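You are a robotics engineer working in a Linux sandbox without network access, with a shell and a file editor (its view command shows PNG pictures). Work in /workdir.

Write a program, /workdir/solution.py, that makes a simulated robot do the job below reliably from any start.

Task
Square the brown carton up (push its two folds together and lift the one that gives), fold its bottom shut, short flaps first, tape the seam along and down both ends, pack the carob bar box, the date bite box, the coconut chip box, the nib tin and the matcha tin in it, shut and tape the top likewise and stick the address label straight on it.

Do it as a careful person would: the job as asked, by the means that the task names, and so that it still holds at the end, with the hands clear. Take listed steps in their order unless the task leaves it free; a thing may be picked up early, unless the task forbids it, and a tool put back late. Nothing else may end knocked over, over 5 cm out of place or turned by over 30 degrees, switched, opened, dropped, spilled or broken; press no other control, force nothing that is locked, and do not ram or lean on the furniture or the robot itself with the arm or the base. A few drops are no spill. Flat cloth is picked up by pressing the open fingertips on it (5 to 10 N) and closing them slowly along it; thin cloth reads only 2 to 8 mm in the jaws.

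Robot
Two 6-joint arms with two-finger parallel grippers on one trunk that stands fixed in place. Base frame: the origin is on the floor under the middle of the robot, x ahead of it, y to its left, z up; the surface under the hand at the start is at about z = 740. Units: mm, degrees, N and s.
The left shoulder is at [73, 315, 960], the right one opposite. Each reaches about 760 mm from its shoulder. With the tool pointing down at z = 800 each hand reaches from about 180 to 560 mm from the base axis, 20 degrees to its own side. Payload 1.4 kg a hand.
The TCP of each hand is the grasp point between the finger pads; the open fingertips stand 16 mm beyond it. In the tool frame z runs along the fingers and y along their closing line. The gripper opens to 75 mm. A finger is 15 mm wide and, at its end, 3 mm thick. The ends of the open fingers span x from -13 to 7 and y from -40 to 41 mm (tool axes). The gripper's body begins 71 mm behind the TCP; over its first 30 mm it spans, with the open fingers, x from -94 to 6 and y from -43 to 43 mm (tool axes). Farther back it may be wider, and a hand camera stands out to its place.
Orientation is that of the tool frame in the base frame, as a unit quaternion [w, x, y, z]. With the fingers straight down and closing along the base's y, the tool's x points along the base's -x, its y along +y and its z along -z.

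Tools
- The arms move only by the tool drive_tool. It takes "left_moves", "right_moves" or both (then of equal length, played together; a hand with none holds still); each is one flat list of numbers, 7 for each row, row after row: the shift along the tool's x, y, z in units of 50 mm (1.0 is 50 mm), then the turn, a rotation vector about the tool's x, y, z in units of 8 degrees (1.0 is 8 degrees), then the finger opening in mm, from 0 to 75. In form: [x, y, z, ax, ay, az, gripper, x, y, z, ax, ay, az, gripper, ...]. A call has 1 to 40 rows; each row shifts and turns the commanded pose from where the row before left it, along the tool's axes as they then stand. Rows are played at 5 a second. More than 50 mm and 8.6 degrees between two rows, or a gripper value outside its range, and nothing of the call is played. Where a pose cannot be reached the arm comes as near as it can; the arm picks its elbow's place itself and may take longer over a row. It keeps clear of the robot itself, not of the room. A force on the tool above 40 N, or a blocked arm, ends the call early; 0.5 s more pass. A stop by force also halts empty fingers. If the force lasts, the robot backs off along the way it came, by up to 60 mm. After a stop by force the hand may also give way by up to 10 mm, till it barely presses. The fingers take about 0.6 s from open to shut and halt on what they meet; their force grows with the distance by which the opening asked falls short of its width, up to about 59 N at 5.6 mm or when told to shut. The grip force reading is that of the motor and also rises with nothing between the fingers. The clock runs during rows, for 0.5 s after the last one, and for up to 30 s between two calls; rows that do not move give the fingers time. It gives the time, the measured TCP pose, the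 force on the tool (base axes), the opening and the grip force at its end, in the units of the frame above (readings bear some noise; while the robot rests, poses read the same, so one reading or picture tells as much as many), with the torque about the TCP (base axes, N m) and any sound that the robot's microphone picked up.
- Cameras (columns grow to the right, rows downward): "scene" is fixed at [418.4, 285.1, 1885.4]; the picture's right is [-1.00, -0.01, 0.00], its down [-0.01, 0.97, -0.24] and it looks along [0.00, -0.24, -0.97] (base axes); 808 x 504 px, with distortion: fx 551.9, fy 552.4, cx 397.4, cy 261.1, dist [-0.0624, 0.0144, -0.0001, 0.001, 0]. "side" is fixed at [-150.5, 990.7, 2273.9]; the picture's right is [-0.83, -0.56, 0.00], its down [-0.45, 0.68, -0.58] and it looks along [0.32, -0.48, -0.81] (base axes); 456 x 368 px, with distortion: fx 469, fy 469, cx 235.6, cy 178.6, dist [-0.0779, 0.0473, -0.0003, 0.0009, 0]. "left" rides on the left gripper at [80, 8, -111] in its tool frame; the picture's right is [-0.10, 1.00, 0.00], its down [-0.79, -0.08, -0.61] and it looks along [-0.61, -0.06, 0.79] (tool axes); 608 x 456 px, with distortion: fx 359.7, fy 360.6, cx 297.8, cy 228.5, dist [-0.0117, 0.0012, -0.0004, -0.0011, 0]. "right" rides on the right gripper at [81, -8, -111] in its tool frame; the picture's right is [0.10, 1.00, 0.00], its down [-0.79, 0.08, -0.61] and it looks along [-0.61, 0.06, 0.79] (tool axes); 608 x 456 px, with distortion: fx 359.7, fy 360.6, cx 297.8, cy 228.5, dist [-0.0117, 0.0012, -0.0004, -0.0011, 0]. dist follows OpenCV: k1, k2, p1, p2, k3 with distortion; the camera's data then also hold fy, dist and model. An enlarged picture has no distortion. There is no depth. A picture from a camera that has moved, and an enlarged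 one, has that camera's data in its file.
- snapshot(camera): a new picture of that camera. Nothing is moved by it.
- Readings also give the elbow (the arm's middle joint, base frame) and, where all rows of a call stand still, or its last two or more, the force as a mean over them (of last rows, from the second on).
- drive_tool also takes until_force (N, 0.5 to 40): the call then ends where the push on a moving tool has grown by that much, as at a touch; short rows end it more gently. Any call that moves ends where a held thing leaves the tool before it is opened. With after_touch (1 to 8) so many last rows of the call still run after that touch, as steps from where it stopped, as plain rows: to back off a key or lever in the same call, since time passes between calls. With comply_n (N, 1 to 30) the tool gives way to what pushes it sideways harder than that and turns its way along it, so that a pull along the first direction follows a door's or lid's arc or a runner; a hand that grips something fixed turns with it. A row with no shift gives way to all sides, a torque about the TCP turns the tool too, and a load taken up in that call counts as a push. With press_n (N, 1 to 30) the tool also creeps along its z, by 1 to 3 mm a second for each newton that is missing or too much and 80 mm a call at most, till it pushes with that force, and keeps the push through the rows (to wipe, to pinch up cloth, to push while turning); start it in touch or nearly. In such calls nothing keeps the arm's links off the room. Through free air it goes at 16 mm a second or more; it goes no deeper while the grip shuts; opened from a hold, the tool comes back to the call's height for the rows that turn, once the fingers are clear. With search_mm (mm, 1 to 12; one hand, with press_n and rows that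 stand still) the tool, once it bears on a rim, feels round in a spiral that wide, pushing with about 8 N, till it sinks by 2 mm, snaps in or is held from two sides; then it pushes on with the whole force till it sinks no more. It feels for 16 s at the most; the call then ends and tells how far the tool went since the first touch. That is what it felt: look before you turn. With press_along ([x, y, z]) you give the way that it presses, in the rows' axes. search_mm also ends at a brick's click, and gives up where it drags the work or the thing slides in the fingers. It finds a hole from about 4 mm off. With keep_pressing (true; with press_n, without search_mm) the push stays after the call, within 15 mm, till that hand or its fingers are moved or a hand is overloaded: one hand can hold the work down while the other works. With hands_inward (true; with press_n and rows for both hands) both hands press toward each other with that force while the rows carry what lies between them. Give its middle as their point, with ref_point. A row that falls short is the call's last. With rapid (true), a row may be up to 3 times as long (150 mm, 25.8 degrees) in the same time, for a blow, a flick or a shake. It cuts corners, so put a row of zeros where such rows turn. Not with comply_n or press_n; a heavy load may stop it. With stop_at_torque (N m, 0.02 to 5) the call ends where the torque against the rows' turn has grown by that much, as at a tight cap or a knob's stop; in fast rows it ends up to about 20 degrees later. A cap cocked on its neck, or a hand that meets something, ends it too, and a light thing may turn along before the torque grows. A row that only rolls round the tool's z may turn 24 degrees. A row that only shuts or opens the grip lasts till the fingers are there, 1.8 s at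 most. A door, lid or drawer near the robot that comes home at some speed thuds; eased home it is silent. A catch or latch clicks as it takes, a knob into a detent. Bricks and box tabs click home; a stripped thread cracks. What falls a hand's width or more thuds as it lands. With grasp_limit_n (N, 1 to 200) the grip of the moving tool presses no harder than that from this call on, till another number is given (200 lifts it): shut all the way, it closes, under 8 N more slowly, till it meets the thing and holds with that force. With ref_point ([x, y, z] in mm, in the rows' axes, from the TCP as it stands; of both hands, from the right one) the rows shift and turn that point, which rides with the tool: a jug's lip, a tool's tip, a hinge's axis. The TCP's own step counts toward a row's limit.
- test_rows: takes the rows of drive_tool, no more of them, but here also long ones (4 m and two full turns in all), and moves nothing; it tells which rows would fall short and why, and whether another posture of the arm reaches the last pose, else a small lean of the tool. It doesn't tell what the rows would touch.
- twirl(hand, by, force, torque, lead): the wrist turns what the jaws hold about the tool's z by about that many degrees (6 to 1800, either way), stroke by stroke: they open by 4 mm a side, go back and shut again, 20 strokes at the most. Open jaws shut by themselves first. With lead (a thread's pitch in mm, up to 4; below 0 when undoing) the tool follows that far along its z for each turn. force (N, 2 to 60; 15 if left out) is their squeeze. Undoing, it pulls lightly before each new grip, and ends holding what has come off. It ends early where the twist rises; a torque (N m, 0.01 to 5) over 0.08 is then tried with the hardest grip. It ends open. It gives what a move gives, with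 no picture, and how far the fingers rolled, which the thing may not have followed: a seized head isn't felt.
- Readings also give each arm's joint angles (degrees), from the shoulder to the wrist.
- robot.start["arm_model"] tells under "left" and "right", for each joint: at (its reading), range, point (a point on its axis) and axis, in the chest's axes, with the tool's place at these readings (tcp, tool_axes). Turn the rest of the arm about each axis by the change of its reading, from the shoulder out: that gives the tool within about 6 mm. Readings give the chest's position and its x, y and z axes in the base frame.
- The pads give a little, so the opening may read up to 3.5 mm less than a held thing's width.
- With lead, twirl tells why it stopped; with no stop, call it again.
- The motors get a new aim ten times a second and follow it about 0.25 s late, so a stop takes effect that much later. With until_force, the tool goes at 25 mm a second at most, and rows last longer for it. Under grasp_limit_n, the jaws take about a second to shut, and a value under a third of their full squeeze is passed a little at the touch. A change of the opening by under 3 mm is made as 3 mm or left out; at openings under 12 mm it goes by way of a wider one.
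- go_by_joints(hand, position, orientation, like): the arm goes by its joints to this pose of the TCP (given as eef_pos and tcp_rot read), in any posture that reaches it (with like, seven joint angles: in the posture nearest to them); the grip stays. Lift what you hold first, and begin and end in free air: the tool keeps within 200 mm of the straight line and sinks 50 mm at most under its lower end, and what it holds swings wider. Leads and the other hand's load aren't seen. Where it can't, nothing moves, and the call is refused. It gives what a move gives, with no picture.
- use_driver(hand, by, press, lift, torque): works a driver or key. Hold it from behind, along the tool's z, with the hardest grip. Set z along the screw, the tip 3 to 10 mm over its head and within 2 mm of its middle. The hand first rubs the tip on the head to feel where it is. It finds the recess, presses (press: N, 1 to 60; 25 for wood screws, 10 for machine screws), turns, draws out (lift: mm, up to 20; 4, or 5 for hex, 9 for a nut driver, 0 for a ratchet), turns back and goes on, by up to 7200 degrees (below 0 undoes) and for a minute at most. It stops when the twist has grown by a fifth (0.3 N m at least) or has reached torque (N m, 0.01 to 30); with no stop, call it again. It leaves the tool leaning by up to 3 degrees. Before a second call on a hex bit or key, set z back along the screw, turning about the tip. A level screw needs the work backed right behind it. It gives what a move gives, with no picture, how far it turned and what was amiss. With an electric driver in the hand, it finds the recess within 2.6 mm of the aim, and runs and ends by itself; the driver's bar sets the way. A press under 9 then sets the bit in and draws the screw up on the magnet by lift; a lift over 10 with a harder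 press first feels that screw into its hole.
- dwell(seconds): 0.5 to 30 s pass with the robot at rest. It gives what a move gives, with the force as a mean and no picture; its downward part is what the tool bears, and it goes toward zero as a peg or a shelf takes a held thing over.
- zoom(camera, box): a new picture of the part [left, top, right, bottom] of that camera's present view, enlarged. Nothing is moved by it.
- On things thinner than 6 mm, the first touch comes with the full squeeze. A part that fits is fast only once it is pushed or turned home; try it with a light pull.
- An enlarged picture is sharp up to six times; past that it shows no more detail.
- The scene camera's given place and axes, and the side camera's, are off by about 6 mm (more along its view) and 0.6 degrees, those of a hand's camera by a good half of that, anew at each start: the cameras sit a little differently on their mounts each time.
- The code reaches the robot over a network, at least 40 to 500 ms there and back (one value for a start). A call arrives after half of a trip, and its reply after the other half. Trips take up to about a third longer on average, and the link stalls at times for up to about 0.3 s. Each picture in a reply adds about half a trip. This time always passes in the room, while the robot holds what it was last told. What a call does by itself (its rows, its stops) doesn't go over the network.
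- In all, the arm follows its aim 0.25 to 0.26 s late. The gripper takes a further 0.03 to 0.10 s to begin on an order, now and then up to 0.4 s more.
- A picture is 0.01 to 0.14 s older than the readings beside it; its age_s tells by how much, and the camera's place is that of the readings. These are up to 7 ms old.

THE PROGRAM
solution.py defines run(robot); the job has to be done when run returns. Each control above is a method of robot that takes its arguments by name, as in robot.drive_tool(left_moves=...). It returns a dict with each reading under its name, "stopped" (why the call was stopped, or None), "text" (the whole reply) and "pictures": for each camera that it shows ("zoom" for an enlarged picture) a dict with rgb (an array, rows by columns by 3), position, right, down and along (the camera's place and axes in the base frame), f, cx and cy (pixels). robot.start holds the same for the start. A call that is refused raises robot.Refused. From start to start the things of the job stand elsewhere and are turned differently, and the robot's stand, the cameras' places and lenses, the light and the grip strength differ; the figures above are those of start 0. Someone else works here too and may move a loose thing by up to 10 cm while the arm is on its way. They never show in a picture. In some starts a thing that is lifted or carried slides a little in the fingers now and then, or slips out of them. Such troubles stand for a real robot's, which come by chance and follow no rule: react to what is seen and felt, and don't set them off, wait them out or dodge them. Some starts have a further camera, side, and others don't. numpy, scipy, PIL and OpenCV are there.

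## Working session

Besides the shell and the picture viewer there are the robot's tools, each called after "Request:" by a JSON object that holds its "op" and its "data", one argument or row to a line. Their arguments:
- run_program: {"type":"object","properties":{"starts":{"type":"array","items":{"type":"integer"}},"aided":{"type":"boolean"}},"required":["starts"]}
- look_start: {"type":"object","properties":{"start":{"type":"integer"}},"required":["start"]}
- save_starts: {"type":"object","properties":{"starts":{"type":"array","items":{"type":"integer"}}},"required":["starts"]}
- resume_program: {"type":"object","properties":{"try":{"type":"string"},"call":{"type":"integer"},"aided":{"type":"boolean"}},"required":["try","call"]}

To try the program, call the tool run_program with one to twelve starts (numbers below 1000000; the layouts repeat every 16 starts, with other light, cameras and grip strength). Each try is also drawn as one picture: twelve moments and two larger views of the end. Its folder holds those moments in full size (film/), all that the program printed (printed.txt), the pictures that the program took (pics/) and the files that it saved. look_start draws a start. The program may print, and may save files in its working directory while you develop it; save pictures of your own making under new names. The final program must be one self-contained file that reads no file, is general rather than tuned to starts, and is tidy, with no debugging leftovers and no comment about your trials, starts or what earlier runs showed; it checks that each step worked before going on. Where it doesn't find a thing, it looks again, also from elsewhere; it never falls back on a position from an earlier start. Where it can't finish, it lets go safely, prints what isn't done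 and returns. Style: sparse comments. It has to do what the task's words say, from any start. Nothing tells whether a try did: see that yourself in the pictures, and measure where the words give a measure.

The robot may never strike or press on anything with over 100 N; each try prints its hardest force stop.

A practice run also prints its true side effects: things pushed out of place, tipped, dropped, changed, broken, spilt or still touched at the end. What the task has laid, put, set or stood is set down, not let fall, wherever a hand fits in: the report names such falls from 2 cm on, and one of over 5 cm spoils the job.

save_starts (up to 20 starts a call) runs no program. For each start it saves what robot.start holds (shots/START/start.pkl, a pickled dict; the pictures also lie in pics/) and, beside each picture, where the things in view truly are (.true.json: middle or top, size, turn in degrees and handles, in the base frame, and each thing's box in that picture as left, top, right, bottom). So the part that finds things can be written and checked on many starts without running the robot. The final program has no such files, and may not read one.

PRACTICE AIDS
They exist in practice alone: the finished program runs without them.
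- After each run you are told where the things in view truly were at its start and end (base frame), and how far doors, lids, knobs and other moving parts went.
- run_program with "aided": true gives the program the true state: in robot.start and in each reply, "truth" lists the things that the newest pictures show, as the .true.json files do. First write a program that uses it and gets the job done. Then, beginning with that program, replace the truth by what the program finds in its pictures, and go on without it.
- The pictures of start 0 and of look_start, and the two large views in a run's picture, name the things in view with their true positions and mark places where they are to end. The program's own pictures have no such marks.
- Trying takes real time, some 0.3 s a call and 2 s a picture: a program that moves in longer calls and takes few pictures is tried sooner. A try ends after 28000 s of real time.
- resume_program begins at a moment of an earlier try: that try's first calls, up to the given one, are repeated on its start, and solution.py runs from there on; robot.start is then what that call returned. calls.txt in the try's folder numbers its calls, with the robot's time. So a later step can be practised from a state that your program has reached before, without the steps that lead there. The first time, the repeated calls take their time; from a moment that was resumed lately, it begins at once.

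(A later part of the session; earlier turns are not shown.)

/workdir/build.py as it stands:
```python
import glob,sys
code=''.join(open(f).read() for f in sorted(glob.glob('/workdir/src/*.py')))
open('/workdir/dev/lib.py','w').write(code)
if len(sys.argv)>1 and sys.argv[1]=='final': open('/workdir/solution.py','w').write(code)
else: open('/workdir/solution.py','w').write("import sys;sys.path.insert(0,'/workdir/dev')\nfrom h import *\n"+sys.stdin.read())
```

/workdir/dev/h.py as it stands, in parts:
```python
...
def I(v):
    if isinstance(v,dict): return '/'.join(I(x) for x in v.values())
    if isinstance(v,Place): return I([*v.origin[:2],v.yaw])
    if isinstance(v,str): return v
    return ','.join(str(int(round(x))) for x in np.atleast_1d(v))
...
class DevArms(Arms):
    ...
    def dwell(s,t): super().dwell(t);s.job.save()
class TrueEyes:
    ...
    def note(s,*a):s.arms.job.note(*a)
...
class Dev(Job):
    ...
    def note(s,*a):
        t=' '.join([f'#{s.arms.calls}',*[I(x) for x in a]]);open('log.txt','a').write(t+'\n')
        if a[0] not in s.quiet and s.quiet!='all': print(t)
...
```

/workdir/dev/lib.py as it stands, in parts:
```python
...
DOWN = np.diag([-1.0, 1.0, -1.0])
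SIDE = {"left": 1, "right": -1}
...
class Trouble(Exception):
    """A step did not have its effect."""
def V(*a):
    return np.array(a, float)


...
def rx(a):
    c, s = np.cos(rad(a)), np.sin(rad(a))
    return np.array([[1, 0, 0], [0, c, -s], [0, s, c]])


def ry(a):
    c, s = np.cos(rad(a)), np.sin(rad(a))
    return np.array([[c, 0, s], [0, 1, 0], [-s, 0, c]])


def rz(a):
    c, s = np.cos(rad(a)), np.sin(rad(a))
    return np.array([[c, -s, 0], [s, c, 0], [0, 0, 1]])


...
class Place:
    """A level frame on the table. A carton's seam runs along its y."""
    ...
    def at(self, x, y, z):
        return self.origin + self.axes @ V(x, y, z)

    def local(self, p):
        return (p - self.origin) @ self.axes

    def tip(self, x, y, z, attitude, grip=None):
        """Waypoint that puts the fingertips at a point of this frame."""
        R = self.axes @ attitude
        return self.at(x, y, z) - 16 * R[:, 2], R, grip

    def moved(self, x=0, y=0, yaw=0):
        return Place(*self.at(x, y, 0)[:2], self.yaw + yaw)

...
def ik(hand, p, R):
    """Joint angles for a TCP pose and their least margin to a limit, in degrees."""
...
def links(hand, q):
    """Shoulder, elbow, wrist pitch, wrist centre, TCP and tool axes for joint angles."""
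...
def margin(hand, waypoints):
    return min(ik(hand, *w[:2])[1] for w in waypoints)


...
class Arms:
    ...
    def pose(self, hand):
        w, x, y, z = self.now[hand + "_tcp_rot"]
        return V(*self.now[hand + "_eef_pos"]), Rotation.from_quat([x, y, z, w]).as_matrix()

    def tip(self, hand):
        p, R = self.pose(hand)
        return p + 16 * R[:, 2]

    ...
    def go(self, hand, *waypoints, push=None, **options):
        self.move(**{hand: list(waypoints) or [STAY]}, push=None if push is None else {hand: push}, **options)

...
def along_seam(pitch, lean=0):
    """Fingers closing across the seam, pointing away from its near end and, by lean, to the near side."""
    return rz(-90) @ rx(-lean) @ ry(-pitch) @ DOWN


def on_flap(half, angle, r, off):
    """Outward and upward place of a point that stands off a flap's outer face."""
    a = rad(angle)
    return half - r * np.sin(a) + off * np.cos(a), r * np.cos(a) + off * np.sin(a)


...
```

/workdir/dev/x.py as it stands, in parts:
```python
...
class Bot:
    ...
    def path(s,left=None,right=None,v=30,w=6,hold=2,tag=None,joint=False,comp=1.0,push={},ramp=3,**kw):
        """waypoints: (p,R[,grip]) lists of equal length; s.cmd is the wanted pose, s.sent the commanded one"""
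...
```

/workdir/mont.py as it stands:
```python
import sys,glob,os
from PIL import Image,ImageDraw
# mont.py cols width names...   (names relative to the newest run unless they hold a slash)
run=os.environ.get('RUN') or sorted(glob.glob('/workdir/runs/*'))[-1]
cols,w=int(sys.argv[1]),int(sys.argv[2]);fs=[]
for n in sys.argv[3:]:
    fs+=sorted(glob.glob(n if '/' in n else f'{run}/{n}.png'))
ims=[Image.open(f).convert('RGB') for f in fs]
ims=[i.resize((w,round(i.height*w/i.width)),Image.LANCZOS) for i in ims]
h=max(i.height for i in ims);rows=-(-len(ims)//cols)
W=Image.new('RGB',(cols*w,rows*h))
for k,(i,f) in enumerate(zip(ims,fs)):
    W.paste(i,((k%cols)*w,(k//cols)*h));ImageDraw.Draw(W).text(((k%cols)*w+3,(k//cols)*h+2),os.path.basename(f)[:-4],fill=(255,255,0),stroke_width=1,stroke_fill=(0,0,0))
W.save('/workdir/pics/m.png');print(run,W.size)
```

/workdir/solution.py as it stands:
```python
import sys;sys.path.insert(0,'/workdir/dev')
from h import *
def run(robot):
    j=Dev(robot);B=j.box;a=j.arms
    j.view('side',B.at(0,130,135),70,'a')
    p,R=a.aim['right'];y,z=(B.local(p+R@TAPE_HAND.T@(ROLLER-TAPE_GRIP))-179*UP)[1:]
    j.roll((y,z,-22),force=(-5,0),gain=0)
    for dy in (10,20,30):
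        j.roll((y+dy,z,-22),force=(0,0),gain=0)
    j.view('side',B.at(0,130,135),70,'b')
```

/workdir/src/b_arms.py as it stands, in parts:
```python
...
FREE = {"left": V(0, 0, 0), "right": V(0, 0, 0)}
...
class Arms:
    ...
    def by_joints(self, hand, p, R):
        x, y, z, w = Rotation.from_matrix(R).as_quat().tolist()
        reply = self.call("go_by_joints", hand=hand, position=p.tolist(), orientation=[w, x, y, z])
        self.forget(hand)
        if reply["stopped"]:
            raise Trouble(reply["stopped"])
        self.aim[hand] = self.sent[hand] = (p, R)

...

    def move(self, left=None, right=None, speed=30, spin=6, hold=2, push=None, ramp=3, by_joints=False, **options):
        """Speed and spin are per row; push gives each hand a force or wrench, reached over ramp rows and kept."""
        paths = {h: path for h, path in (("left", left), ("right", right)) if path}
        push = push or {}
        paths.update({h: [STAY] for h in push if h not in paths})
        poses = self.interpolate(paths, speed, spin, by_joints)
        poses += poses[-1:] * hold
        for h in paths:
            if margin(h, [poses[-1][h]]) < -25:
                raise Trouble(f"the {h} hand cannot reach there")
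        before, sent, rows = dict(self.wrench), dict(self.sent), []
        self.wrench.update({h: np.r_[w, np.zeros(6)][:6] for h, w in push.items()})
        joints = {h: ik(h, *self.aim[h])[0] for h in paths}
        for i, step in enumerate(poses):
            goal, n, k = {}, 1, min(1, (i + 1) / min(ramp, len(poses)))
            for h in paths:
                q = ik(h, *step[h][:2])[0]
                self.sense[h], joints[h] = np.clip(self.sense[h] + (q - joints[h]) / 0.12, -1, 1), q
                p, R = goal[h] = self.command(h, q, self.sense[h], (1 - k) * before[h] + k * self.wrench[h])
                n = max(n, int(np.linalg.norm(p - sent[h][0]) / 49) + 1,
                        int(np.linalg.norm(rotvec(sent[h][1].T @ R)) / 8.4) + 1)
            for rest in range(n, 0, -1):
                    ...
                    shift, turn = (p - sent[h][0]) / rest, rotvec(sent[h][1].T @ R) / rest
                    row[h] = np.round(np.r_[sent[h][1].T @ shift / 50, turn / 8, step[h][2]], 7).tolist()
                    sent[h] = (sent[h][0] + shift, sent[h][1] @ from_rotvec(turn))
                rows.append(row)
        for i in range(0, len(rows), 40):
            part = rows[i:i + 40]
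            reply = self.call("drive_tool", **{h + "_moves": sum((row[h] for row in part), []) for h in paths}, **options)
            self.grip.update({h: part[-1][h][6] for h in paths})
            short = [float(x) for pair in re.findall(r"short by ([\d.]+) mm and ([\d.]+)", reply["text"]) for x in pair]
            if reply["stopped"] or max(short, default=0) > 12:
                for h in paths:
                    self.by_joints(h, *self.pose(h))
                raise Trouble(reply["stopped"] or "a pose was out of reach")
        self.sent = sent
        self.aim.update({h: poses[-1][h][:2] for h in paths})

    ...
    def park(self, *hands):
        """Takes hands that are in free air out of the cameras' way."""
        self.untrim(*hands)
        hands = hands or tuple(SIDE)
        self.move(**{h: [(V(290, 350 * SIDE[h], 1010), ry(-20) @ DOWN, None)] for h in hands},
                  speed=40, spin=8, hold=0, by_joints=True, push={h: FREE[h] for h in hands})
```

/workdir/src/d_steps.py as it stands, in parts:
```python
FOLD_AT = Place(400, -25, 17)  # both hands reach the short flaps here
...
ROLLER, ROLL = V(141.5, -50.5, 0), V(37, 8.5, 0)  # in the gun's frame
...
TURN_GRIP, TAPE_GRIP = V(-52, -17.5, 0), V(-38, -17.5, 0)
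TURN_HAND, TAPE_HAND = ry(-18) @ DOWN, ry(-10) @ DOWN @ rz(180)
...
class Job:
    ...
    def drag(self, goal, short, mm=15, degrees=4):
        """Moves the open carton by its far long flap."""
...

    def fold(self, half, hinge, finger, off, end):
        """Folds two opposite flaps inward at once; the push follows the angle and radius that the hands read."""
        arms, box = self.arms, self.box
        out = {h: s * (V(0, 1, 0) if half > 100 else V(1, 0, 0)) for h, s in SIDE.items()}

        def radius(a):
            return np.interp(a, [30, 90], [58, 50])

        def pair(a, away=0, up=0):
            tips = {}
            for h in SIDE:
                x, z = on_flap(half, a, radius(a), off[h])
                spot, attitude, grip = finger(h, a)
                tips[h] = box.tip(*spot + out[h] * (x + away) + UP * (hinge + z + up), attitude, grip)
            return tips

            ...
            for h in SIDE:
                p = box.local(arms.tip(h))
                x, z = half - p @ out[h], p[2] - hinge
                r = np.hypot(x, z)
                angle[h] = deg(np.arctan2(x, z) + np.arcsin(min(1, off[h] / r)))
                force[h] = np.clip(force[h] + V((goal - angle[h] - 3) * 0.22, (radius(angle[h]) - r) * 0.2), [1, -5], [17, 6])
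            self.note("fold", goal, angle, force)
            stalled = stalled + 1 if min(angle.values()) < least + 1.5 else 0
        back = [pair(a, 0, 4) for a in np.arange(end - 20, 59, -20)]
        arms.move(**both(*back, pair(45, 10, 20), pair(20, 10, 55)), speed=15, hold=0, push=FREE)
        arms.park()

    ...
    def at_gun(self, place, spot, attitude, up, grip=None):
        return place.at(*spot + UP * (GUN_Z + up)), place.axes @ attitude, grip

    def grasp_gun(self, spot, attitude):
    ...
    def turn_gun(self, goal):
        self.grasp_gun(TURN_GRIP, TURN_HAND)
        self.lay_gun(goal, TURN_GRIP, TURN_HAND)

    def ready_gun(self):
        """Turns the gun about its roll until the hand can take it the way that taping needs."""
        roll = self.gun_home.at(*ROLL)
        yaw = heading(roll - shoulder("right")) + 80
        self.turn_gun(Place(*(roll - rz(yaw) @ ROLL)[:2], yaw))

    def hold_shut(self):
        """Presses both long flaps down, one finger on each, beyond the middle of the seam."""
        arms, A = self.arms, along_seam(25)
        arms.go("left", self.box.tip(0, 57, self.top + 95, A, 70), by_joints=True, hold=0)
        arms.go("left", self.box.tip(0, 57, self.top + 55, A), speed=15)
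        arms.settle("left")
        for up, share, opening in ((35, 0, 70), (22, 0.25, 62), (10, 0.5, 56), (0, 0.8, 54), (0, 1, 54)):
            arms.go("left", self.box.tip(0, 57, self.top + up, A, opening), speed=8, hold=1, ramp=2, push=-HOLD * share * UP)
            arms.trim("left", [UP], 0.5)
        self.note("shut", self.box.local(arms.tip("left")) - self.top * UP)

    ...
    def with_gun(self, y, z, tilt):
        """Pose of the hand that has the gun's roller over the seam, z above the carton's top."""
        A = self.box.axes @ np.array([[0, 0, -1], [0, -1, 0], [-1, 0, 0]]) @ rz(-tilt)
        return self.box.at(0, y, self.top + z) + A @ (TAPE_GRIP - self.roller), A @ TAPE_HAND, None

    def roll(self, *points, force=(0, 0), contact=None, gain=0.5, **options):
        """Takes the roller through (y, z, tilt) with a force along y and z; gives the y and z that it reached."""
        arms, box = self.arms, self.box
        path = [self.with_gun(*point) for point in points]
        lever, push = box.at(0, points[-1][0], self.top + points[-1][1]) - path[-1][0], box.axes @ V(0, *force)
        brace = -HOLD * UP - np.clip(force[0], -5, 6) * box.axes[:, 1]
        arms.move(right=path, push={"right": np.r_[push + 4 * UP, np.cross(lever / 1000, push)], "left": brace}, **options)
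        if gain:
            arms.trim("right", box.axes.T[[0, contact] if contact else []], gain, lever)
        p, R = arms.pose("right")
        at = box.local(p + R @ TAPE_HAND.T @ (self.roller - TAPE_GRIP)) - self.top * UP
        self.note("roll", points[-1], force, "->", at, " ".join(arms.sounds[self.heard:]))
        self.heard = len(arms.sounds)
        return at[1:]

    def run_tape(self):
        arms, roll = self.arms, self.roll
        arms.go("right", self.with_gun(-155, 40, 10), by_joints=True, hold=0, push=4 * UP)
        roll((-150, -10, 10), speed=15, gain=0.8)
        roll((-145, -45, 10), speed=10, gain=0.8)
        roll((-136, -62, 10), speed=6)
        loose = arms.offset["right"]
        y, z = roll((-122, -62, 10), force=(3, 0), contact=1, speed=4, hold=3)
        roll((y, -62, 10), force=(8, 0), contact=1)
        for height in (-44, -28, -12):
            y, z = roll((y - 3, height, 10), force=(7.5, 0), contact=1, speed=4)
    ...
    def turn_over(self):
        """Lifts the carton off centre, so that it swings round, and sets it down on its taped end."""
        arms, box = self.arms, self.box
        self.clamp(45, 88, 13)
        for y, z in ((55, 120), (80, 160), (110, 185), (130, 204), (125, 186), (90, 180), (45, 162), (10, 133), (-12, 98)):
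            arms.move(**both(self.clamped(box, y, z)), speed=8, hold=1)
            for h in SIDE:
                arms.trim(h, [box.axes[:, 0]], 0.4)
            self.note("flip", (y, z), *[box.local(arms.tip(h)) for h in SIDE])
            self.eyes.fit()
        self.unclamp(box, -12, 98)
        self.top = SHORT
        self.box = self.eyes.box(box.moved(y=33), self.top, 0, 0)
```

Request:
{"op": "resume_program", "data": {
  "try": "073_start9",
  "call": 165,
  "aided": true
}}

```text
start 9: the program ran to its end; ended at 294 s after 7 calls; force stops 0; side effects: parcel back bottom is still touched; tape gun is still touched; picture: runs/074_start9/film.png
truly, at the start (base frame, mm): brown carton middle [396.0, -24.0, 742.0], turned -99.0 degrees; carob bar box middle [319.0, 270.0, 764.0], turned -92.0 degrees; brown carton inside top [352.0, -18.0, 818.0], turned -99.0 degrees; date bite box middle [399.0, 267.0, 766.0], turned -92.0 degrees; coconut chip box middle [474.0, 265.0, 766.0], turned -92.0 degrees; nib tin middle [547.0, 308.0, 767.0], turned -92.0 degrees; matcha tin middle [544.0, 218.0, 767.0], turned -92.0 degrees; address label middle [749.0, -386.0, 815.0], turned -64.0 degrees; brown carton front bottom flap middle [308.0, -11.0, 742.0], turned to 0.0 degrees (shut 90.0, open 0.0); brown carton left bottom flap middle [317.0, 23.0, 748.0], turned to 0.0 degrees (shut 90.0, open 0.0); brown carton back bottom flap middle [285.0, -159.0, 751.0], turned to 0.0 degrees (shut 90.0, open 0.0); brown carton left wall middle [401.0, 10.0, 748.0], turned to 2.0 degrees (shut 90.0, open 0.0); brown carton back wall middle [373.0, -172.0, 751.0], turned to 178.0 degrees (shut 90.0, open 0.0); brown carton front top flap middle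 [484.0, -38.0, 742.0], turned to 0.0 degrees (shut 90.0, open 0.0); brown carton left top flap middle [485.0, -3.0, 748.0], turned to 0.0 degrees (shut 90.0, open 0.0); brown carton back top flap middle [461.0, -186.0, 751.0], turned to 0.0 degrees (shut 90.0, open 0.0)
truly, at the end (base frame, mm): brown carton middle [416.0, -89.0, 866.0], turned -27.0 degrees; carob bar box middle [319.0, 270.0, 764.0], turned -92.0 degrees; brown carton inside top [452.0, -21.0, 911.0], turned -27.0 degrees; date bite box middle [399.0, 267.0, 766.0], turned -92.0 degrees; coconut chip box middle [474.0, 265.0, 766.0], turned -92.0 degrees; nib tin middle [547.0, 308.0, 767.0], turned -92.0 degrees; matcha tin middle [544.0, 218.0, 767.0], turned -92.0 degrees; address label middle [749.0, -386.0, 815.0], turned -64.0 degrees; brown carton back bottom flap middle [470.0, 13.0, 917.0], turned to 90.3 degrees (shut 90.0, open 0.0); red tape gun middle [311.0, 73.0, 1009.0], turned -27.0 degrees; brown carton back wall middle [488.0, 47.0, 866.0], turned to 90.4 degrees (shut 90.0, open 0.0); brown carton left bottom flap middle [387.0, 13.0, 913.0], turned to 90.0 degrees (shut 90.0, open 0.0); brown carton front bottom flap middle [434.0, -55.0, 917.0], turned to 90.2 degrees (shut 90.0, open 0.0); brown carton right bottom flap middle [518.0, -55.0, 913.0], turned to 90.0 degrees (shut 90.0, open 0.0); brown carton left wall middle [353.0, 30.0, 866.0], turned to 89.6 degrees (shut 90.0, open 0.0); brown carton back top flap middle [488.0, 48.0, 778.0], turned to -1.1 degrees (shut 90.0, open 0.0)
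truly, parts that move: brown carton front bottom flap turns from 90 (shut) to 0 (open) degrees: 0 at the start, 0 to 90.3 on the way, 90.2 at the end; brown carton left bottom flap turns from 90 (shut) to 0 (open) degrees: 0 at the start, 0 to 90.1 on the way, 90 at the end; brown carton back bottom flap turns from 90 (shut) to 0 (open) degrees: 0 at the start, 0 to 90.3 on the way, 90.3 at the end; brown carton left wall turns from 90 (shut) to 0 (open) degrees: 2 at the start, 2 to 89.6 on the way, 89.6 at the end; brown carton back wall turns from 90 (shut) to 0 (open) degrees: 178 at the start, 90.4 to 178 on the way, 90.4 at the end; brown carton front top flap turns from 90 (shut) to 0 (open) degrees: 0 at the start, -0.8 to 0 on the way, -0.8 at the end; brown carton left top flap turns from 90 (shut) to 0 (open) degrees: 0 at the start, 0 to 1.3 on the way, 1.3 at the end; brown carton back top flap turns from 90 (shut) to 0 (open) degrees: 0 at the start, -1.1 to 0.5 on the way, -1.1 at the end
resumed at 165 err 0.5
#168 roll 129,-66,-22 -5,0 -> 27,133,-45 
#169 roll 139,-66,-22 0,0 -> 22,145,-53 
#170 roll 149,-66,-22 0,0 -> 18,152,-56 
#171 roll 159,-66,-22 0,0 -> 18,162,-56
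```

```bash
cd /workdir; python mont.py 2 500 a b
```

```text
/workdir/runs/074_start9 (1000, 409)
```

View /workdir/pics/m.png

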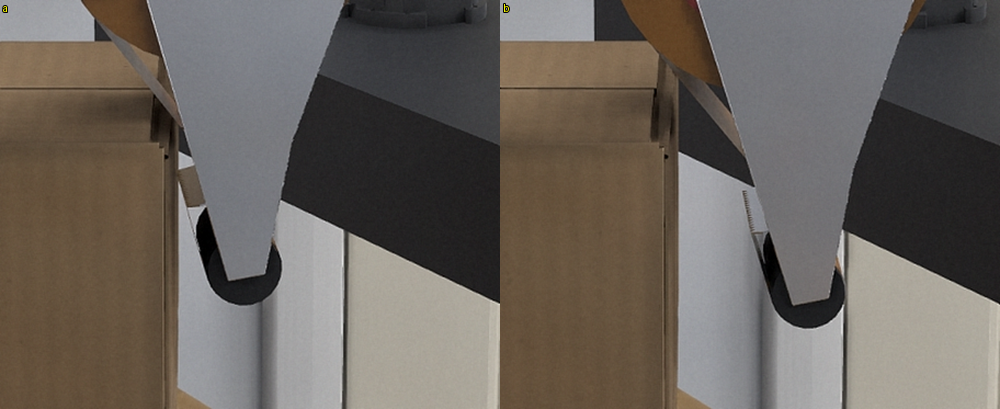

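```bash
cd /workdir; python - <<'E'
p='/workdir/src/d_steps.py';s=open(p).read()
s=s.replace("box.axes.T[[0, contact] if contact else []]","[box.axes[:, contact]] if contact else []")
open(p,'w').write(s)
E
python build.py <<'E'
def run(robot):
    j=Dev(robot);B=j.box;a=j.arms;j.roller=ROLLER
    j.grasp_gun(TAPE_GRIP,TAPE_HAND);a.go("right", j.at_gun(j.gun, TAPE_GRIP, TAPE_HAND, 140), hold=0)
    a.go("right", j.with_gun(-155, 70, 10), by_joints=True, hold=0, push=V(0,0,0))
    out=[]
    for y,z,g in((-150,-20,10),(-150,20,10),(-80,90,5),(0,90,-10),(60,90,-40),(150,60,-57),(170,-20,-57),(170,-20,-30)):
        E=[];F=[]
        for d in(1,-1):
            q=ik('right',*j.with_gun(y,z,g)[:2])[0]
            a.go('right',links('right',q+d*V(1,1,-1,1,1,1)*2.5)[4:]+(None,),hold=0,speed=20);a.go('right',j.with_gun(y,z,g),speed=8,hold=3)
            E.append(q-ik('right',*a.pose('right'))[0]);F.append(a.now['right_wrist_force'])
        print(y,z,g,I(q),np.round(np.mean(E,0),1),np.round((E[0]-E[1])/2,1),I(np.mean(F,0)));out.append((q,np.mean(E,0)))
    pickle.dump(out,open('sag.pkl','wb'))
E
```

```text
(no output)
```

Request:
{"op": "resume_program", "data": {
  "try": "070_start9",
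  "call": 114,
  "aided": true
}}

```text
start 9: the program ran to its end; ended at 258 s after 40 calls; force stops 0; side effects: tape gun is still touched; picture: runs/075_start9/film.png
truly, at the start (base frame, mm): brown carton middle [396.0, -24.0, 742.0], turned -99.0 degrees; carob bar box middle [319.0, 270.0, 764.0], turned -92.0 degrees; brown carton inside top [352.0, -18.0, 818.0], turned -99.0 degrees; date bite box middle [399.0, 267.0, 766.0], turned -92.0 degrees; coconut chip box middle [474.0, 265.0, 766.0], turned -92.0 degrees; nib tin middle [547.0, 308.0, 767.0], turned -92.0 degrees; matcha tin middle [544.0, 218.0, 767.0], turned -92.0 degrees; address label middle [749.0, -386.0, 815.0], turned -64.0 degrees; brown carton front bottom flap middle [308.0, -11.0, 742.0], turned to 0.0 degrees (shut 90.0, open 0.0); brown carton left bottom flap middle [317.0, 23.0, 748.0], turned to 0.0 degrees (shut 90.0, open 0.0); brown carton back bottom flap middle [285.0, -159.0, 751.0], turned to 0.0 degrees (shut 90.0, open 0.0); brown carton left wall middle [401.0, 10.0, 748.0], turned to 2.0 degrees (shut 90.0, open 0.0); brown carton back wall middle [373.0, -172.0, 751.0], turned to 178.0 degrees (shut 90.0, open 0.0); brown carton front top flap middle [484.0, -38.0, 742.0], turned to 0.0 degrees (shut 90.0, open 0.0); brown carton left top flap middle [485.0, -3.0, 748.0], turned to 0.0 degrees (shut 90.0, open 0.0); brown carton back top flap middle [461.0, -186.0, 751.0], turned to 0.0 degrees (shut 90.0, open 0.0)
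truly, at the end (base frame, mm): carob bar box middle [319.0, 270.0, 764.0], turned -92.0 degrees; brown carton inside top [304.0, 57.0, 911.0], turned -29.0 degrees; date bite box middle [399.0, 267.0, 766.0], turned -92.0 degrees; coconut chip box middle [474.0, 265.0, 766.0], turned -92.0 degrees; nib tin middle [547.0, 308.0, 767.0], turned -92.0 degrees; matcha tin middle [544.0, 218.0, 767.0], turned -92.0 degrees; address label middle [749.0, -386.0, 815.0], turned -64.0 degrees; red tape gun middle [279.0, 74.0, 987.0], turned -41.0 degrees; brown carton left bottom flap middle [241.0, 92.0, 909.0], turned to 96.1 degrees (shut 90.0, open 0.0); brown carton back bottom flap middle [334.0, 103.0, 949.0], turned to 34.7 degrees (shut 90.0, open 0.0); brown carton front bottom flap middle [278.0, 11.0, 947.0], turned to 39.2 degrees (shut 90.0, open 0.0); brown carton left wall middle [208.0, 111.0, 866.0], turned to 88.8 degrees (shut 90.0, open 0.0); brown carton right bottom flap middle [370.0, 20.0, 915.0], turned to 87.0 degrees (shut 90.0, open 0.0); brown carton back wall middle [344.0, 122.0, 866.0], turned to 91.2 degrees (shut 90.0, open 0.0); brown carton left top flap middle [209.0, 111.0, 782.0], turned to 1.3 degrees (shut 90.0, open 0.0); brown carton back top flap middle [344.0, 122.0, 778.0], turned to 0.3 degrees (shut 90.0, open 0.0)
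truly, parts that move: brown carton front bottom flap turns from 90 (shut) to 0 (open) degrees: 0 at the start, 0 to 56.5 on the way, 39.2 at the end; brown carton left bottom flap turns from 90 (shut) to 0 (open) degrees: 0 at the start, 0 to 122.4 on the way, 96.1 at the end; brown carton back bottom flap turns from 90 (shut) to 0 (open) degrees: 0 at the start, 0 to 46.5 on the way, 34.7 at the end; brown carton left wall turns from 90 (shut) to 0 (open) degrees: 2 at the start, 2 to 89.5 on the way, 88.8 at the end; brown carton back wall turns from 90 (shut) to 0 (open) degrees: 178 at the start, 90.5 to 178 on the way, 91.2 at the end; brown carton front top flap turns from 90 (shut) to 0 (open) degrees: 0 at the start, -0.8 to 0 on the way, -0.8 at the end; brown carton left top flap turns from 90 (shut) to 0 (open) degrees: 0 at the start, 0 to 1.3 on the way, 1.3 at the end; brown carton back top flap turns from 90 (shut) to 0 (open) degrees: 0 at the start, 0 to 0.3 on the way, 0.3 at the end
resumed at 114 err 2.3
#119 handle 22
  !! reach 121 right -10 646,-121,1160 4,55,15,39,31,-6
-150 -20 10 4,43,58,8,32,-6 [-1.9 -3.4 -0.6 -6.  -4.2  3.9] [ 0.  -0.1  0.2 -0.2 -0.1 -0.1] 0,0,-5
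-150 20 10 4,45,46,19,32,-6 [-2.1 -3.4 -0.9 -5.5 -4.6  3.5] [-0.  -0.3  0.2 -0.6 -0.3  0.2] -3,0,-6
-80 90 5 10,26,59,21,38,-8 [-2.9 -3.2 -2.  -4.6 -5.   2.4] [-0.2 -0.4  0.8 -0.9 -0.4  0.1] 0,0,-4
0 90 -10 26,1,90,11,56,-17 [-3.3 -4.4 -1.7 -4.3 -4.1  1. ] [-0.1 -0.3  0.5 -0.5  0.1  0. ] 0,0,-4
60 90 -40 58,-15,115,-2,92,-40 [-1.9 -5.9 -2.1 -2.5 -1.1 -1. ] [-0.2 -0.3  0.5 -0.3  0.1 -0.2] 0,1,-5
150 60 -57 87,-7,127,-23,123,-54 [ 0.2 -6.9 -0.9 -1.4  1.2 -2.5] [-0.2 -0.3  0.3 -0.2 -0.2 -0.2] 0,0,-5
170 -20 -57 90,4,137,-44,126,-53 [ 0.3 -6.8  0.7  0.6  0.8 -0.7] [-0.2  0.1  0.5  0.9  0.3  0.6] 0,0,-3
170 -20 -30 73,-12,132,-22,105,-28 [-0.7 -6.9 -0.7 -1.2 -0.1 -0.8] [-0.3 -0.3  0.4 -0.7  0.5 -0.6] 0,0,-3
```

```bash
cd /workdir; python - <<'E'
p='/workdir/src/b_arms.py';s=open(p).read()
a=s.index('            short = [float');b=s.index('        self.sent = sent')
s=s[:a]+'''            short = [float(x) for pair in re.findall(r"short by ([\\d.]+) mm and ([\\d.]+)", reply["text"]) for x in pair]
            if reply["stopped"] or short:
                for h in paths:
                    self.by_joints(h, *self.pose(h))
                if reply["stopped"] or max(short) > 12 or not again:
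                    raise Trouble(reply["stopped"] or "a pose was out of reach")
                last = {h: [poses[-1][h]] for h in paths}
                return self.move(**last, speed=min(speed, 10), push=wanted, again=False, **options)
'''+s[b:]
s=s.replace("by_joints=False, **options):","by_joints=False,\n             again=True, **options):")
s=s.replace("        joints = {h: ik(h, *self.aim[h])[0] for h in paths}\n","        joints, wanted = {h: ik(h, *self.aim[h])[0] for h in paths}, {h: self.wrench[h] for h in paths}\n")
s=s.replace('''push={h: FREE[h] for h in hands})''','''push={h: FREE[h] for h in hands})
        for h in hands:
            self.by_joints(h, *self.aim[h])''')
open(p,'w').write(s)
E
python build.py <<'E'
def run(robot):
    j=Dev(robot);j.do('ready_gun','tape','turn_over')
E
```

```text
(no output)
```

Request:
{"op": "resume_program", "data": {
  "try": "066_start9",
  "call": 99,
  "aided": true
}}

```text
start 9: the program ran to its end; ended at 322 s after 82 calls; force stops 0; side effects: none; picture: runs/076_start9/film.png
truly, at the start (base frame, mm): brown carton middle [396.0, -24.0, 742.0], turned -99.0 degrees; carob bar box middle [319.0, 270.0, 764.0], turned -92.0 degrees; brown carton inside top [352.0, -18.0, 818.0], turned -99.0 degrees; date bite box middle [399.0, 267.0, 766.0], turned -92.0 degrees; coconut chip box middle [474.0, 265.0, 766.0], turned -92.0 degrees; nib tin middle [547.0, 308.0, 767.0], turned -92.0 degrees; matcha tin middle [544.0, 218.0, 767.0], turned -92.0 degrees; address label middle [749.0, -386.0, 815.0], turned -64.0 degrees; brown carton front bottom flap middle [308.0, -11.0, 742.0], turned to 0.0 degrees (shut 90.0, open 0.0); brown carton left bottom flap middle [317.0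, 23.0, 748.0], turned to 0.0 degrees (shut 90.0, open 0.0); brown carton back bottom flap middle [285.0, -159.0, 751.0], turned to 0.0 degrees (shut 90.0, open 0.0); brown carton left wall middle [401.0, 10.0, 748.0], turned to 2.0 degrees (shut 90.0, open 0.0); brown carton back wall middle [373.0, -172.0, 751.0], turned to 178.0 degrees (shut 90.0, open 0.0); brown carton front top flap middle [484.0, -38.0, 742.0], turned to 0.0 degrees (shut 90.0, open 0.0); brown carton left top flap middle [485.0, -3.0, 748.0], turned to 0.0 degrees (shut 90.0, open 0.0); brown carton back top flap middle [461.0, -186.0, 751.0], turned to 0.0 degrees (shut 90.0, open 0.0)
truly, at the end (base frame, mm): brown carton middle [417.0, -88.0, 866.0], turned -27.0 degrees; carob bar box middle [319.0, 270.0, 764.0], turned -92.0 degrees; brown carton inside top [452.0, -20.0, 911.0], turned -27.0 degrees; date bite box middle [399.0, 267.0, 766.0], turned -92.0 degrees; coconut chip box middle [474.0, 265.0, 766.0], turned -92.0 degrees; nib tin middle [547.0, 308.0, 767.0], turned -92.0 degrees; matcha tin middle [544.0, 218.0, 767.0], turned -92.0 degrees; address label middle [749.0, -386.0, 815.0], turned -64.0 degrees; red tape gun middle [466.0, -463.0, 777.0], turned 64.0 degrees; tape gun board middle [451.0, -444.0, 744.0], turned -77.0 degrees; snack board middle [429.0, 266.0, 744.0], turned -92.0 degrees; label feeder middle [773.0, -375.0, 777.0], turned -64.0 degrees; brown carton left wall middle [353.0, 31.0, 866.0], turned to 89.6 degrees (shut 90.0, open 0.0); brown carton left bottom flap middle [387.0, 13.0, 913.0], turned to 90.0 degrees (shut 90.0, open 0.0); brown carton back wall middle [488.0, 48.0, 866.0], turned to 90.4 degrees (shut 90.0, open 0.0); brown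 carton back bottom flap middle [471.0, 14.0, 917.0], turned to 90.3 degrees (shut 90.0, open 0.0)
truly, parts that move: brown carton front bottom flap turns from 90 (shut) to 0 (open) degrees: 0 at the start, 0 to 90.3 on the way, 90.3 at the end; brown carton left bottom flap turns from 90 (shut) to 0 (open) degrees: 0 at the start, 0 to 90.1 on the way, 90 at the end; brown carton back bottom flap turns from 90 (shut) to 0 (open) degrees: 0 at the start, 0 to 90.3 on the way, 90.3 at the end; brown carton left wall turns from 90 (shut) to 0 (open) degrees: 2 at the start, 2 to 89.7 on the way, 89.6 at the end; brown carton back wall turns from 90 (shut) to 0 (open) degrees: 178 at the start, 90.4 to 178 on the way, 90.4 at the end; brown carton front top flap turns from 90 (shut) to 0 (open) degrees: 0 at the start, -0.8 to 0 on the way, -0.8 at the end; brown carton left top flap turns from 90 (shut) to 0 (open) degrees: 0 at the start, 0 to 1.3 on the way, 1.3 at the end; brown carton back top flap turns from 90 (shut) to 0 (open) degrees: 0 at the start, -1.6 to 0.5 on the way, 0.1 at the end
resumed at 99 err 5.1
#104 handle 22
  ## 110 right hand out of reach, approached as far as the arm can: row 1 (row 1: the arm can't take that pose from this posture; short by 0.0 mm and 3.0 degrees)
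#117 gun 471,-463,64 0
== ready_gun done #117 t189
#122 handle 22
#132 shut -1,59,-3
  !! reach 132 right 1 646,-121,1130 4,50,31,28,31,-6
#134 roll -150,-10,10 0,0 -> -7,-141,-20 
#135 roll -145,-45,10 0,0 -> -2,-144,-46 
#136 roll -136,-62,10 0,0 -> -1,-133,-62 
#137 roll -122,-62,10 3,0 -> 2,-121,-60 
#138 roll -121,-62,10 8,0 -> 7,-117,-60 
#139 roll -124,-44,10 8,0 -> 4,-117,-41 rip
#140 roll -120,-28,10 8,0 -> 4,-116,-28 rip
#141 roll -119,-12,10 8,0 -> 4,-116,-11 rip
#142 roll -120,-4,10 2,0 -> 4,-116,4 
#143 roll -118,2,10 2,0 -> 4,-113,8 
#144 roll -112,8,10 2,0 -> 4,-102,14 
#145 roll -98,16,10 1,0 -> 2,-87,21 
#146 roll -79,12,10 2,-7 -> 2,-69,12 rip
#147 roll -58,12,6 1,-7 -> 3,-64,13 rip
#148 roll -24,13,0 1,-7 -> 1,-25,13 rip
#154 roll -5,13,-10 0,-7 -> 1,-12,13 rip
#155 roll 20,13,-22 0,-7 -> 1,21,13 rip
#156 roll 45,13,-35 0,-7 -> 2,49,12 rip rip
#157 roll 75,12,-50 0,-7 -> -1,78,10 rip
#158 roll 106,10,-57 0,-7 -> 0,108,9 rip rip
#159 roll 113,7,-57 0,-4 -> -1,111,9 
#160 roll 119,7,-57 0,-4 -> -4,130,-11 
#161 roll 128,-19,-57 -3,-1 -> -4,128,-24 
#162 roll 131,-25,-57 -8,0 -> -3,126,-24 rip
#163 roll 129,-45,-57 -8,0 -> 1,125,-36 
#164 roll 128,-65,-57 -8,0 -> 3,126,-60 rip
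#165 roll 130,-65,-50 -5,0 -> 4,127,-61 
#166 roll 130,-65,-43 -5,0 -> 2,126,-64 
#167 roll 130,-65,-36 -5,0 -> 2,127,-62 snap
#168 roll 126,75,-25 0,0 -> -6,122,67 
  STOP 180 stopped in row 5 (right hand): the arm was blocked; the commanded pose is now the measured one
  ## 180 the right forearm leant on something, up to 21 N
TROUBLE 181 stopped in row 5 (right hand): the arm was blocked; the commanded pose is now the measured one ['tape', 'lay_gun', 'go', 'move', 'move']
```

```bash
cd /workdir; python - <<'E'
p='/workdir/src/d_steps.py';s=open(p).read()
a=s.index('        roll = self.gun_home.at(*ROLL)');b=s.index('    def hold_shut')
s=s[:a]+'''        roll = self.gun.at(*ROLL)
        for turn in range(0, 120, 4):
            goal = Place(*(roll - rz(self.gun.yaw + turn) @ ROLL)[:2], self.gun.yaw + turn)
            twist = ik("right", *self.at_gun(goal, TAPE_GRIP, TAPE_HAND, 0)[:2])[0][5]
            if 0 < twist < (107 if turn else 111):
                return self.turn_gun(goal) if turn else None
        raise Trouble("the tape gun lies out of reach")

'''+s[b:]
s=s.replace("self.with_gun(-155, 40, 10)","self.with_gun(-150, 30, 10)")
open(p,'w').write(s)
E
python build.py <<'E'
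def run(robot):
    j=Dev(robot);j.quiet=('roll',);j.do('ready_gun','tape','turn_over')
E
```

```text
(no output)
```

Request:
{"op": "resume_program", "data": {
  "try": "066_start9",
  "call": 99,
  "aided": true
}}

```text
start 9: the program ran to its end; ended at 362 s after 126 calls; force stops 0; side effects: none; picture: runs/077_start9/film.png
truly, at the start (base frame, mm): brown carton middle [396.0, -24.0, 742.0], turned -99.0 degrees; carob bar box middle [319.0, 270.0, 764.0], turned -92.0 degrees; brown carton inside top [352.0, -18.0, 818.0], turned -99.0 degrees; date bite box middle [399.0, 267.0, 766.0], turned -92.0 degrees; coconut chip box middle [474.0, 265.0, 766.0], turned -92.0 degrees; nib tin middle [547.0, 308.0, 767.0], turned -92.0 degrees; matcha tin middle [544.0, 218.0, 767.0], turned -92.0 degrees; address label middle [749.0, -386.0, 815.0], turned -64.0 degrees; brown carton front bottom flap middle [308.0, -11.0, 742.0], turned to 0.0 degrees (shut 90.0, open 0.0); brown carton left bottom flap middle [317.0, 23.0, 748.0], turned to 0.0 degrees (shut 90.0, open 0.0); brown carton back bottom flap middle [285.0, -159.0, 751.0], turned to 0.0 degrees (shut 90.0, open 0.0); brown carton left wall middle [401.0, 10.0, 748.0], turned to 2.0 degrees (shut 90.0, open 0.0); brown carton back wall middle [373.0, -172.0, 751.0], turned to 178.0 degrees (shut 90.0, open 0.0); brown carton front top flap middle [484.0, -38.0, 742.0], turned to 0.0 degrees (shut 90.0, open 0.0); brown carton left top flap middle [485.0, -3.0, 748.0], turned to 0.0 degrees (shut 90.0, open 0.0); brown carton back top flap middle [461.0, -186.0, 751.0], turned to 0.0 degrees (shut 90.0, open 0.0)
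truly, at the end (base frame, mm): brown carton middle [395.0, -86.0, 792.0], turned 158.0 degrees; carob bar box middle [319.0, 270.0, 764.0], turned -92.0 degrees; brown carton inside top [424.0, -15.0, 748.0], turned 158.0 degrees; date bite box middle [399.0, 267.0, 766.0], turned -92.0 degrees; coconut chip box middle [474.0, 265.0, 766.0], turned -92.0 degrees; nib tin middle [547.0, 308.0, 767.0], turned -92.0 degrees; matcha tin middle [544.0, 218.0, 767.0], turned -92.0 degrees; address label middle [749.0, -386.0, 815.0], turned -64.0 degrees; red tape gun middle [453.0, -453.0, 777.0], turned 41.0 degrees; snack board middle [429.0, 266.0, 744.0], turned -92.0 degrees; brown carton front top flap middle [395.0, -85.0, 881.0], turned to 1.2 degrees (shut 90.0, open 0.0); tape gun board middle [451.0, -444.0, 744.0], turned -77.0 degrees; brown carton right top flap middle [321.0, 27.0, 877.0], turned to 1.3 degrees (shut 90.0, open 0.0); brown carton back top flap middle [453.0, 56.0, 881.0], turned to -0.1 degrees (shut 90.0, open 0.0); brown carton right wall middle [321.0, 28.0, 792.0], turned to 89.6 degrees (shut 90.0, open 0.0); brown carton back wall middle [453.0, 56.0, 792.0], turned to 90.4 degrees (shut 90.0, open 0.0)
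truly, parts that move: brown carton front bottom flap turns from 90 (shut) to 0 (open) degrees: 0 at the start, 0 to 90.4 on the way, 90.2 at the end; brown carton left bottom flap turns from 90 (shut) to 0 (open) degrees: 0 at the start, 0 to 90.2 on the way, 89.9 at the end; brown carton back bottom flap turns from 90 (shut) to 0 (open) degrees: 0 at the start, 0 to 90.3 on the way, 90.2 at the end; brown carton left wall turns from 90 (shut) to 0 (open) degrees: 2 at the start, 2 to 89.6 on the way, 89.6 at the end; brown carton back wall turns from 90 (shut) to 0 (open) degrees: 178 at the start, 90.4 to 178 on the way, 90.4 at the end; brown carton front top flap turns from 90 (shut) to 0 (open) degrees: 0 at the start, -0.8 to 1.3 on the way, 1.2 at the end; brown carton left top flap turns from 90 (shut) to 0 (open) degrees: 0 at the start, 0 to 1.3 on the way, 1.3 at the end; brown carton back top flap turns from 90 (shut) to 0 (open) degrees: 0 at the start, -1.2 to 0.1 on the way, -0.1 at the end
resumed at 99 err 5.1
#104 handle 22
#115 gun 457,-456,40 0
== ready_gun done #115 t186
#120 handle 22
#130 shut -1,60,-3
#182 gun 453,-453,41 0
#184 box 452,-20,864 63 top -2,-1,-100 fb90 lb90 rb90 ft1 lw90
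== tape done #184 t323
#192 flip 55,120 70,57,116 -80,57,115
#194 box 448,-22,883 64 top -17,8,-98 bb90 fb90 lb90 bt-0 ft1 lt1 lw90
#195 flip 80,160 70,79,159 -81,79,156
#197 box 435,-16,904 63 top -47,22,-86 bb90 fb90 lb90 bt-0 ft1 lt1 lw90
#198 flip 110,185 71,109,185 -80,111,182
#200 box 406,-3,905 59 top -73,36,-59 bb90 fb90 lb90 bt-0 ft1 lt1 lw90
#201 flip 130,204 72,128,201 -79,132,203
#203 box 336,32,879 69 top -64,33,69 bb90 fb90 lb90 bt-0 ft1 lt1 lw90
#204 flip 125,186 71,124,187 -80,127,188
#206 box 339,30,865 68 top -64,32,70 bb90 fb90 lb90 bt-0 ft1 lt1 lw90
#207 flip 90,180 70,90,183 -80,90,175
#209 box 372,16,857 67 top -67,28,69 bb90 fb90 lb90 bt-0 ft1 lt1 lw90
#210 flip 45,162 70,44,167 -80,45,159
#212 box 400,1,843 67 top -50,22,84 bb90 fb90 lb90 bt-0 ft1 lt1 lw90
#213 flip 10,133 69,9,138 -80,12,133
#215 box 415,-10,822 66 top -23,13,96 bb90 fb90 lb90 bt-0 ft1 lt1 lw90
#216 flip -12,98 69,-12,100 -80,-9,101
#218 box 422,-15,797 67 top 3,5,100 bb90 fb90 lb90 bt-0 ft1 lt1 lw90
#225 box 424,-15,793 68 top -1,0,100 bt-0 ft1 rt1 rw90
== turn_over done #225 t362
```

```bash
cd /workdir; python - <<'E'
p='/workdir/src/d_steps.py';s=open(p).read()
s=s.replace('''            self.note("flip", (y, z), *[box.local(arms.tip(h)) for h in SIDE])
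            self.eyes.fit()
''','')
s=s.replace("def fold(self, half, hinge, finger, off, end):","def fold(self, half, hinge, finger, off, end, linger=0):")
s=s.replace("        back = [pair(a, 0, 4)","        if linger:\n            arms.dwell(linger)\n            self.eyes.fit()\n        back = [pair(a, 0, 4)")
s=s.replace("box.moved(y=33)","box.moved(y=28)")
open(p,'w').write(s)
E
python build.py <<'E'
def run(robot):
    j=Dev(robot);j.quiet=('fold',);a=j.arms
    j.drag(FOLD_AT,0,30,10)
    def finger(h, a):
        s = SIDE[h]
        return V(10, 0, 0), ry(-12) @ rx(-s * np.interp(a, [90, 156], [27, 16])) @ DOWN @ rz(90 * s), 0
    for t in (0.5,0.5,10,30):
        print('linger',t);j.fold(111.7,j.top-5.7,finger,{"left": 7, "right": 7},100,t);j.eyes.fit()
    a.dwell(30);j.eyes.fit()
E
```

```text
(no output)
```

Request:
{"op": "resume_program", "data": {
  "try": "077_start9",
  "call": 225,
  "aided": true
}}

```text
start 9: the program ran to its end; ended at 560 s after 94 calls; force stops 0; side effects: none; picture: runs/078_start9/film.png
truly, at the start (base frame, mm): brown carton middle [396.0, -24.0, 742.0], turned -99.0 degrees; carob bar box middle [319.0, 270.0, 764.0], turned -92.0 degrees; brown carton inside top [352.0, -18.0, 818.0], turned -99.0 degrees; date bite box middle [399.0, 267.0, 766.0], turned -92.0 degrees; coconut chip box middle [474.0, 265.0, 766.0], turned -92.0 degrees; nib tin middle [547.0, 308.0, 767.0], turned -92.0 degrees; matcha tin middle [544.0, 218.0, 767.0], turned -92.0 degrees; address label middle [749.0, -386.0, 815.0], turned -64.0 degrees; brown carton front bottom flap middle [308.0, -11.0, 742.0], turned to 0.0 degrees (shut 90.0, open 0.0); brown carton left bottom flap middle [317.0, 23.0,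 748.0], turned to 0.0 degrees (shut 90.0, open 0.0); brown carton back bottom flap middle [285.0, -159.0, 751.0], turned to 0.0 degrees (shut 90.0, open 0.0); brown carton left wall middle [401.0, 10.0, 748.0], turned to 2.0 degrees (shut 90.0, open 0.0); brown carton back wall middle [373.0, -172.0, 751.0], turned to 178.0 degrees (shut 90.0, open 0.0); brown carton front top flap middle [484.0, -38.0, 742.0], turned to 0.0 degrees (shut 90.0, open 0.0); brown carton left top flap middle [485.0, -3.0, 748.0], turned to 0.0 degrees (shut 90.0, open 0.0); brown carton back top flap middle [461.0, -186.0, 751.0], turned to 0.0 degrees (shut 90.0, open 0.0)
truly, at the end (base frame, mm): brown carton middle [333.0, -51.0, 792.0], turned 110.0 degrees; carob bar box middle [319.0, 270.0, 764.0], turned -92.0 degrees; brown carton inside top [405.0, -25.0, 748.0], turned 110.0 degrees; date bite box middle [399.0, 267.0, 766.0], turned -92.0 degrees; coconut chip box middle [474.0, 265.0, 766.0], turned -92.0 degrees; nib tin middle [547.0, 308.0, 767.0], turned -92.0 degrees; matcha tin middle [544.0, 218.0, 767.0], turned -92.0 degrees; address label middle [749.0, -386.0, 815.0], turned -64.0 degrees; red tape gun middle [453.0, -453.0, 777.0], turned 41.0 degrees; snack board middle [429.0, 266.0, 744.0], turned -92.0 degrees; tape gun board middle [451.0, -444.0, 744.0], turned -77.0 degrees; brown carton left top flap middle [431.0, -98.0, 856.0], turned to 63.1 degrees (shut 90.0, open 0.0); brown carton front top flap middle [334.0, -51.0, 881.0], turned to 1.2 degrees (shut 90.0, open 0.0); brown carton left wall middle [443.0, -130.0, 792.0], turned to 89.6 degrees (shut 90.0, open 0.0); brown carton right top flap middle [379.0, 49.0, 857.0], turned to 62.5 degrees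 (shut 90.0, open 0.0); brown carton right wall middle [368.0, 80.0, 792.0], turned to 89.6 degrees (shut 90.0, open 0.0)
truly, parts that move: brown carton front bottom flap turns from 90 (shut) to 0 (open) degrees: 0 at the start, 0 to 90.4 on the way, 90.2 at the end; brown carton left bottom flap turns from 90 (shut) to 0 (open) degrees: 0 at the start, 0 to 90.2 on the way, 89.7 at the end; brown carton back bottom flap turns from 90 (shut) to 0 (open) degrees: 0 at the start, 0 to 90.3 on the way, 90.1 at the end; brown carton left wall turns from 90 (shut) to 0 (open) degrees: 2 at the start, 2 to 89.6 on the way, 89.6 at the end; brown carton back wall turns from 90 (shut) to 0 (open) degrees: 178 at the start, 90.4 to 178 on the way, 90.4 at the end; brown carton front top flap turns from 90 (shut) to 0 (open) degrees: 0 at the start, -0.8 to 1.3 on the way, 1.2 at the end; brown carton left top flap turns from 90 (shut) to 0 (open) degrees: 0 at the start, 0 to 106 on the way, 63.1 at the end; brown carton back top flap turns from 90 (shut) to 0 (open) degrees: 0 at the start, -1.2 to 0.5 on the way, -0.5 at the end
resumed at 225 err 1.2
#236 box 403,-26,791 19 top 1,0,100 ft1 lt1 rt1 lw90 rw90
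linger 0.5
#253 box 402,-24,792 19 top 0,0,100 lb90 bt-0 ft1 lt103 rt111 lw90 rw90
#259 box 402,-25,791 19 top 1,0,100 ft1 lt55 rt60 lw90 rw90
linger 0.5
#272 box 402,-24,792 19 top 0,0,100 lb90 bt-0 ft1 lt102 rt108 lw90 rw90
#278 box 403,-25,791 19 top 2,1,100 ft1 lt58 rt62 lw90 rw90
linger 10
#291 box 403,-24,792 19 top 0,0,100 bb90 lb90 bt-0 ft1 lt103 rt107 lw90 rw90
#297 box 404,-25,791 20 top 1,0,100 ft1 lt61 rt63 lw90 rw90
linger 30
#310 box 405,-25,792 20 top 0,0,100 bb90 lb90 bt-0 ft1 lt106 rt107 lw90 rw90
#316 box 405,-25,791 20 top 1,0,100 ft1 lt63 rt62 lw90 rw90
#319 box 405,-25,791 20 top 1,0,100 ft1 lt63 rt62 lw90 rw90
```

```bash
cd /workdir; python - <<'E'
import sys;sys.path.insert(0,'dev')
from h import *
for F in (Place(400,-25,17),Place(400,-10,25),Place(410,-10,35),Place(390,-20,8)):
  print(F)
  for top in(179,106):
    o=[]
    for dx,dy,da in((0,0,0),(20,0,0),(-20,0,0),(0,20,0),(0,-20,0),(0,0,8),(0,0,-8)):
        B=Place(F.origin[0]+dx,F.origin[1]+dy,F.yaw+da);L=[];R=[];C=[]
        for a,away,up in((0,22,50),(0,0,0),(45,0,0),(97,0,0)):
            y,z=on_flap(111.7,a,55,7);y+=away;z+=top-5.7+up
            L.append(B.tip(83,y,z,along_seam(np.interp(a,[30,90],[25,14]),-12)))
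            R.append(B.tip(-5,-y,z,rz(180)@along_seam(np.interp(a,[30,90],[27,36]),15)))
        for b in(25,40,56):C.append(B.tip(74,60,top-5,along_seam(14,-b)))
        o.append(I([margin('left',L),margin('left',C),margin('right',R)]))
    print('  ',top,*o)
E
```

```text
400,-25,17
   179 26,48,13 24,47,11 27,46,15 26,49,15 26,46,12 29,41,5 22,50,20
   106 43,48,24 41,49,24 44,46,25 42,49,28 43,47,21 45,41,15 39,52,34
400,-10,25
   179 29,42,6 28,44,3 29,41,9 28,44,8 29,41,5 30,37,-4 26,49,14
   106 45,42,17 44,44,16 46,41,18 45,44,20 45,41,14 47,37,8 43,49,27
410,-10,35
   179 30,36,-10 30,37,-20 30,35,-4 30,37,-10 30,35,-11 30,33,-23 29,41,2
   106 47,36,5 46,37,5 47,35,6 47,37,8 47,35,2 47,33,-3 45,41,14
390,-20,8
   179 22,51,21 20,49,20 24,51,22 21,50,23 22,49,20 26,48,15 16,51,26
   106 39,49,37 37,52,36 40,46,38 38,45,39 39,53,33 43,48,27 34,47,43
```

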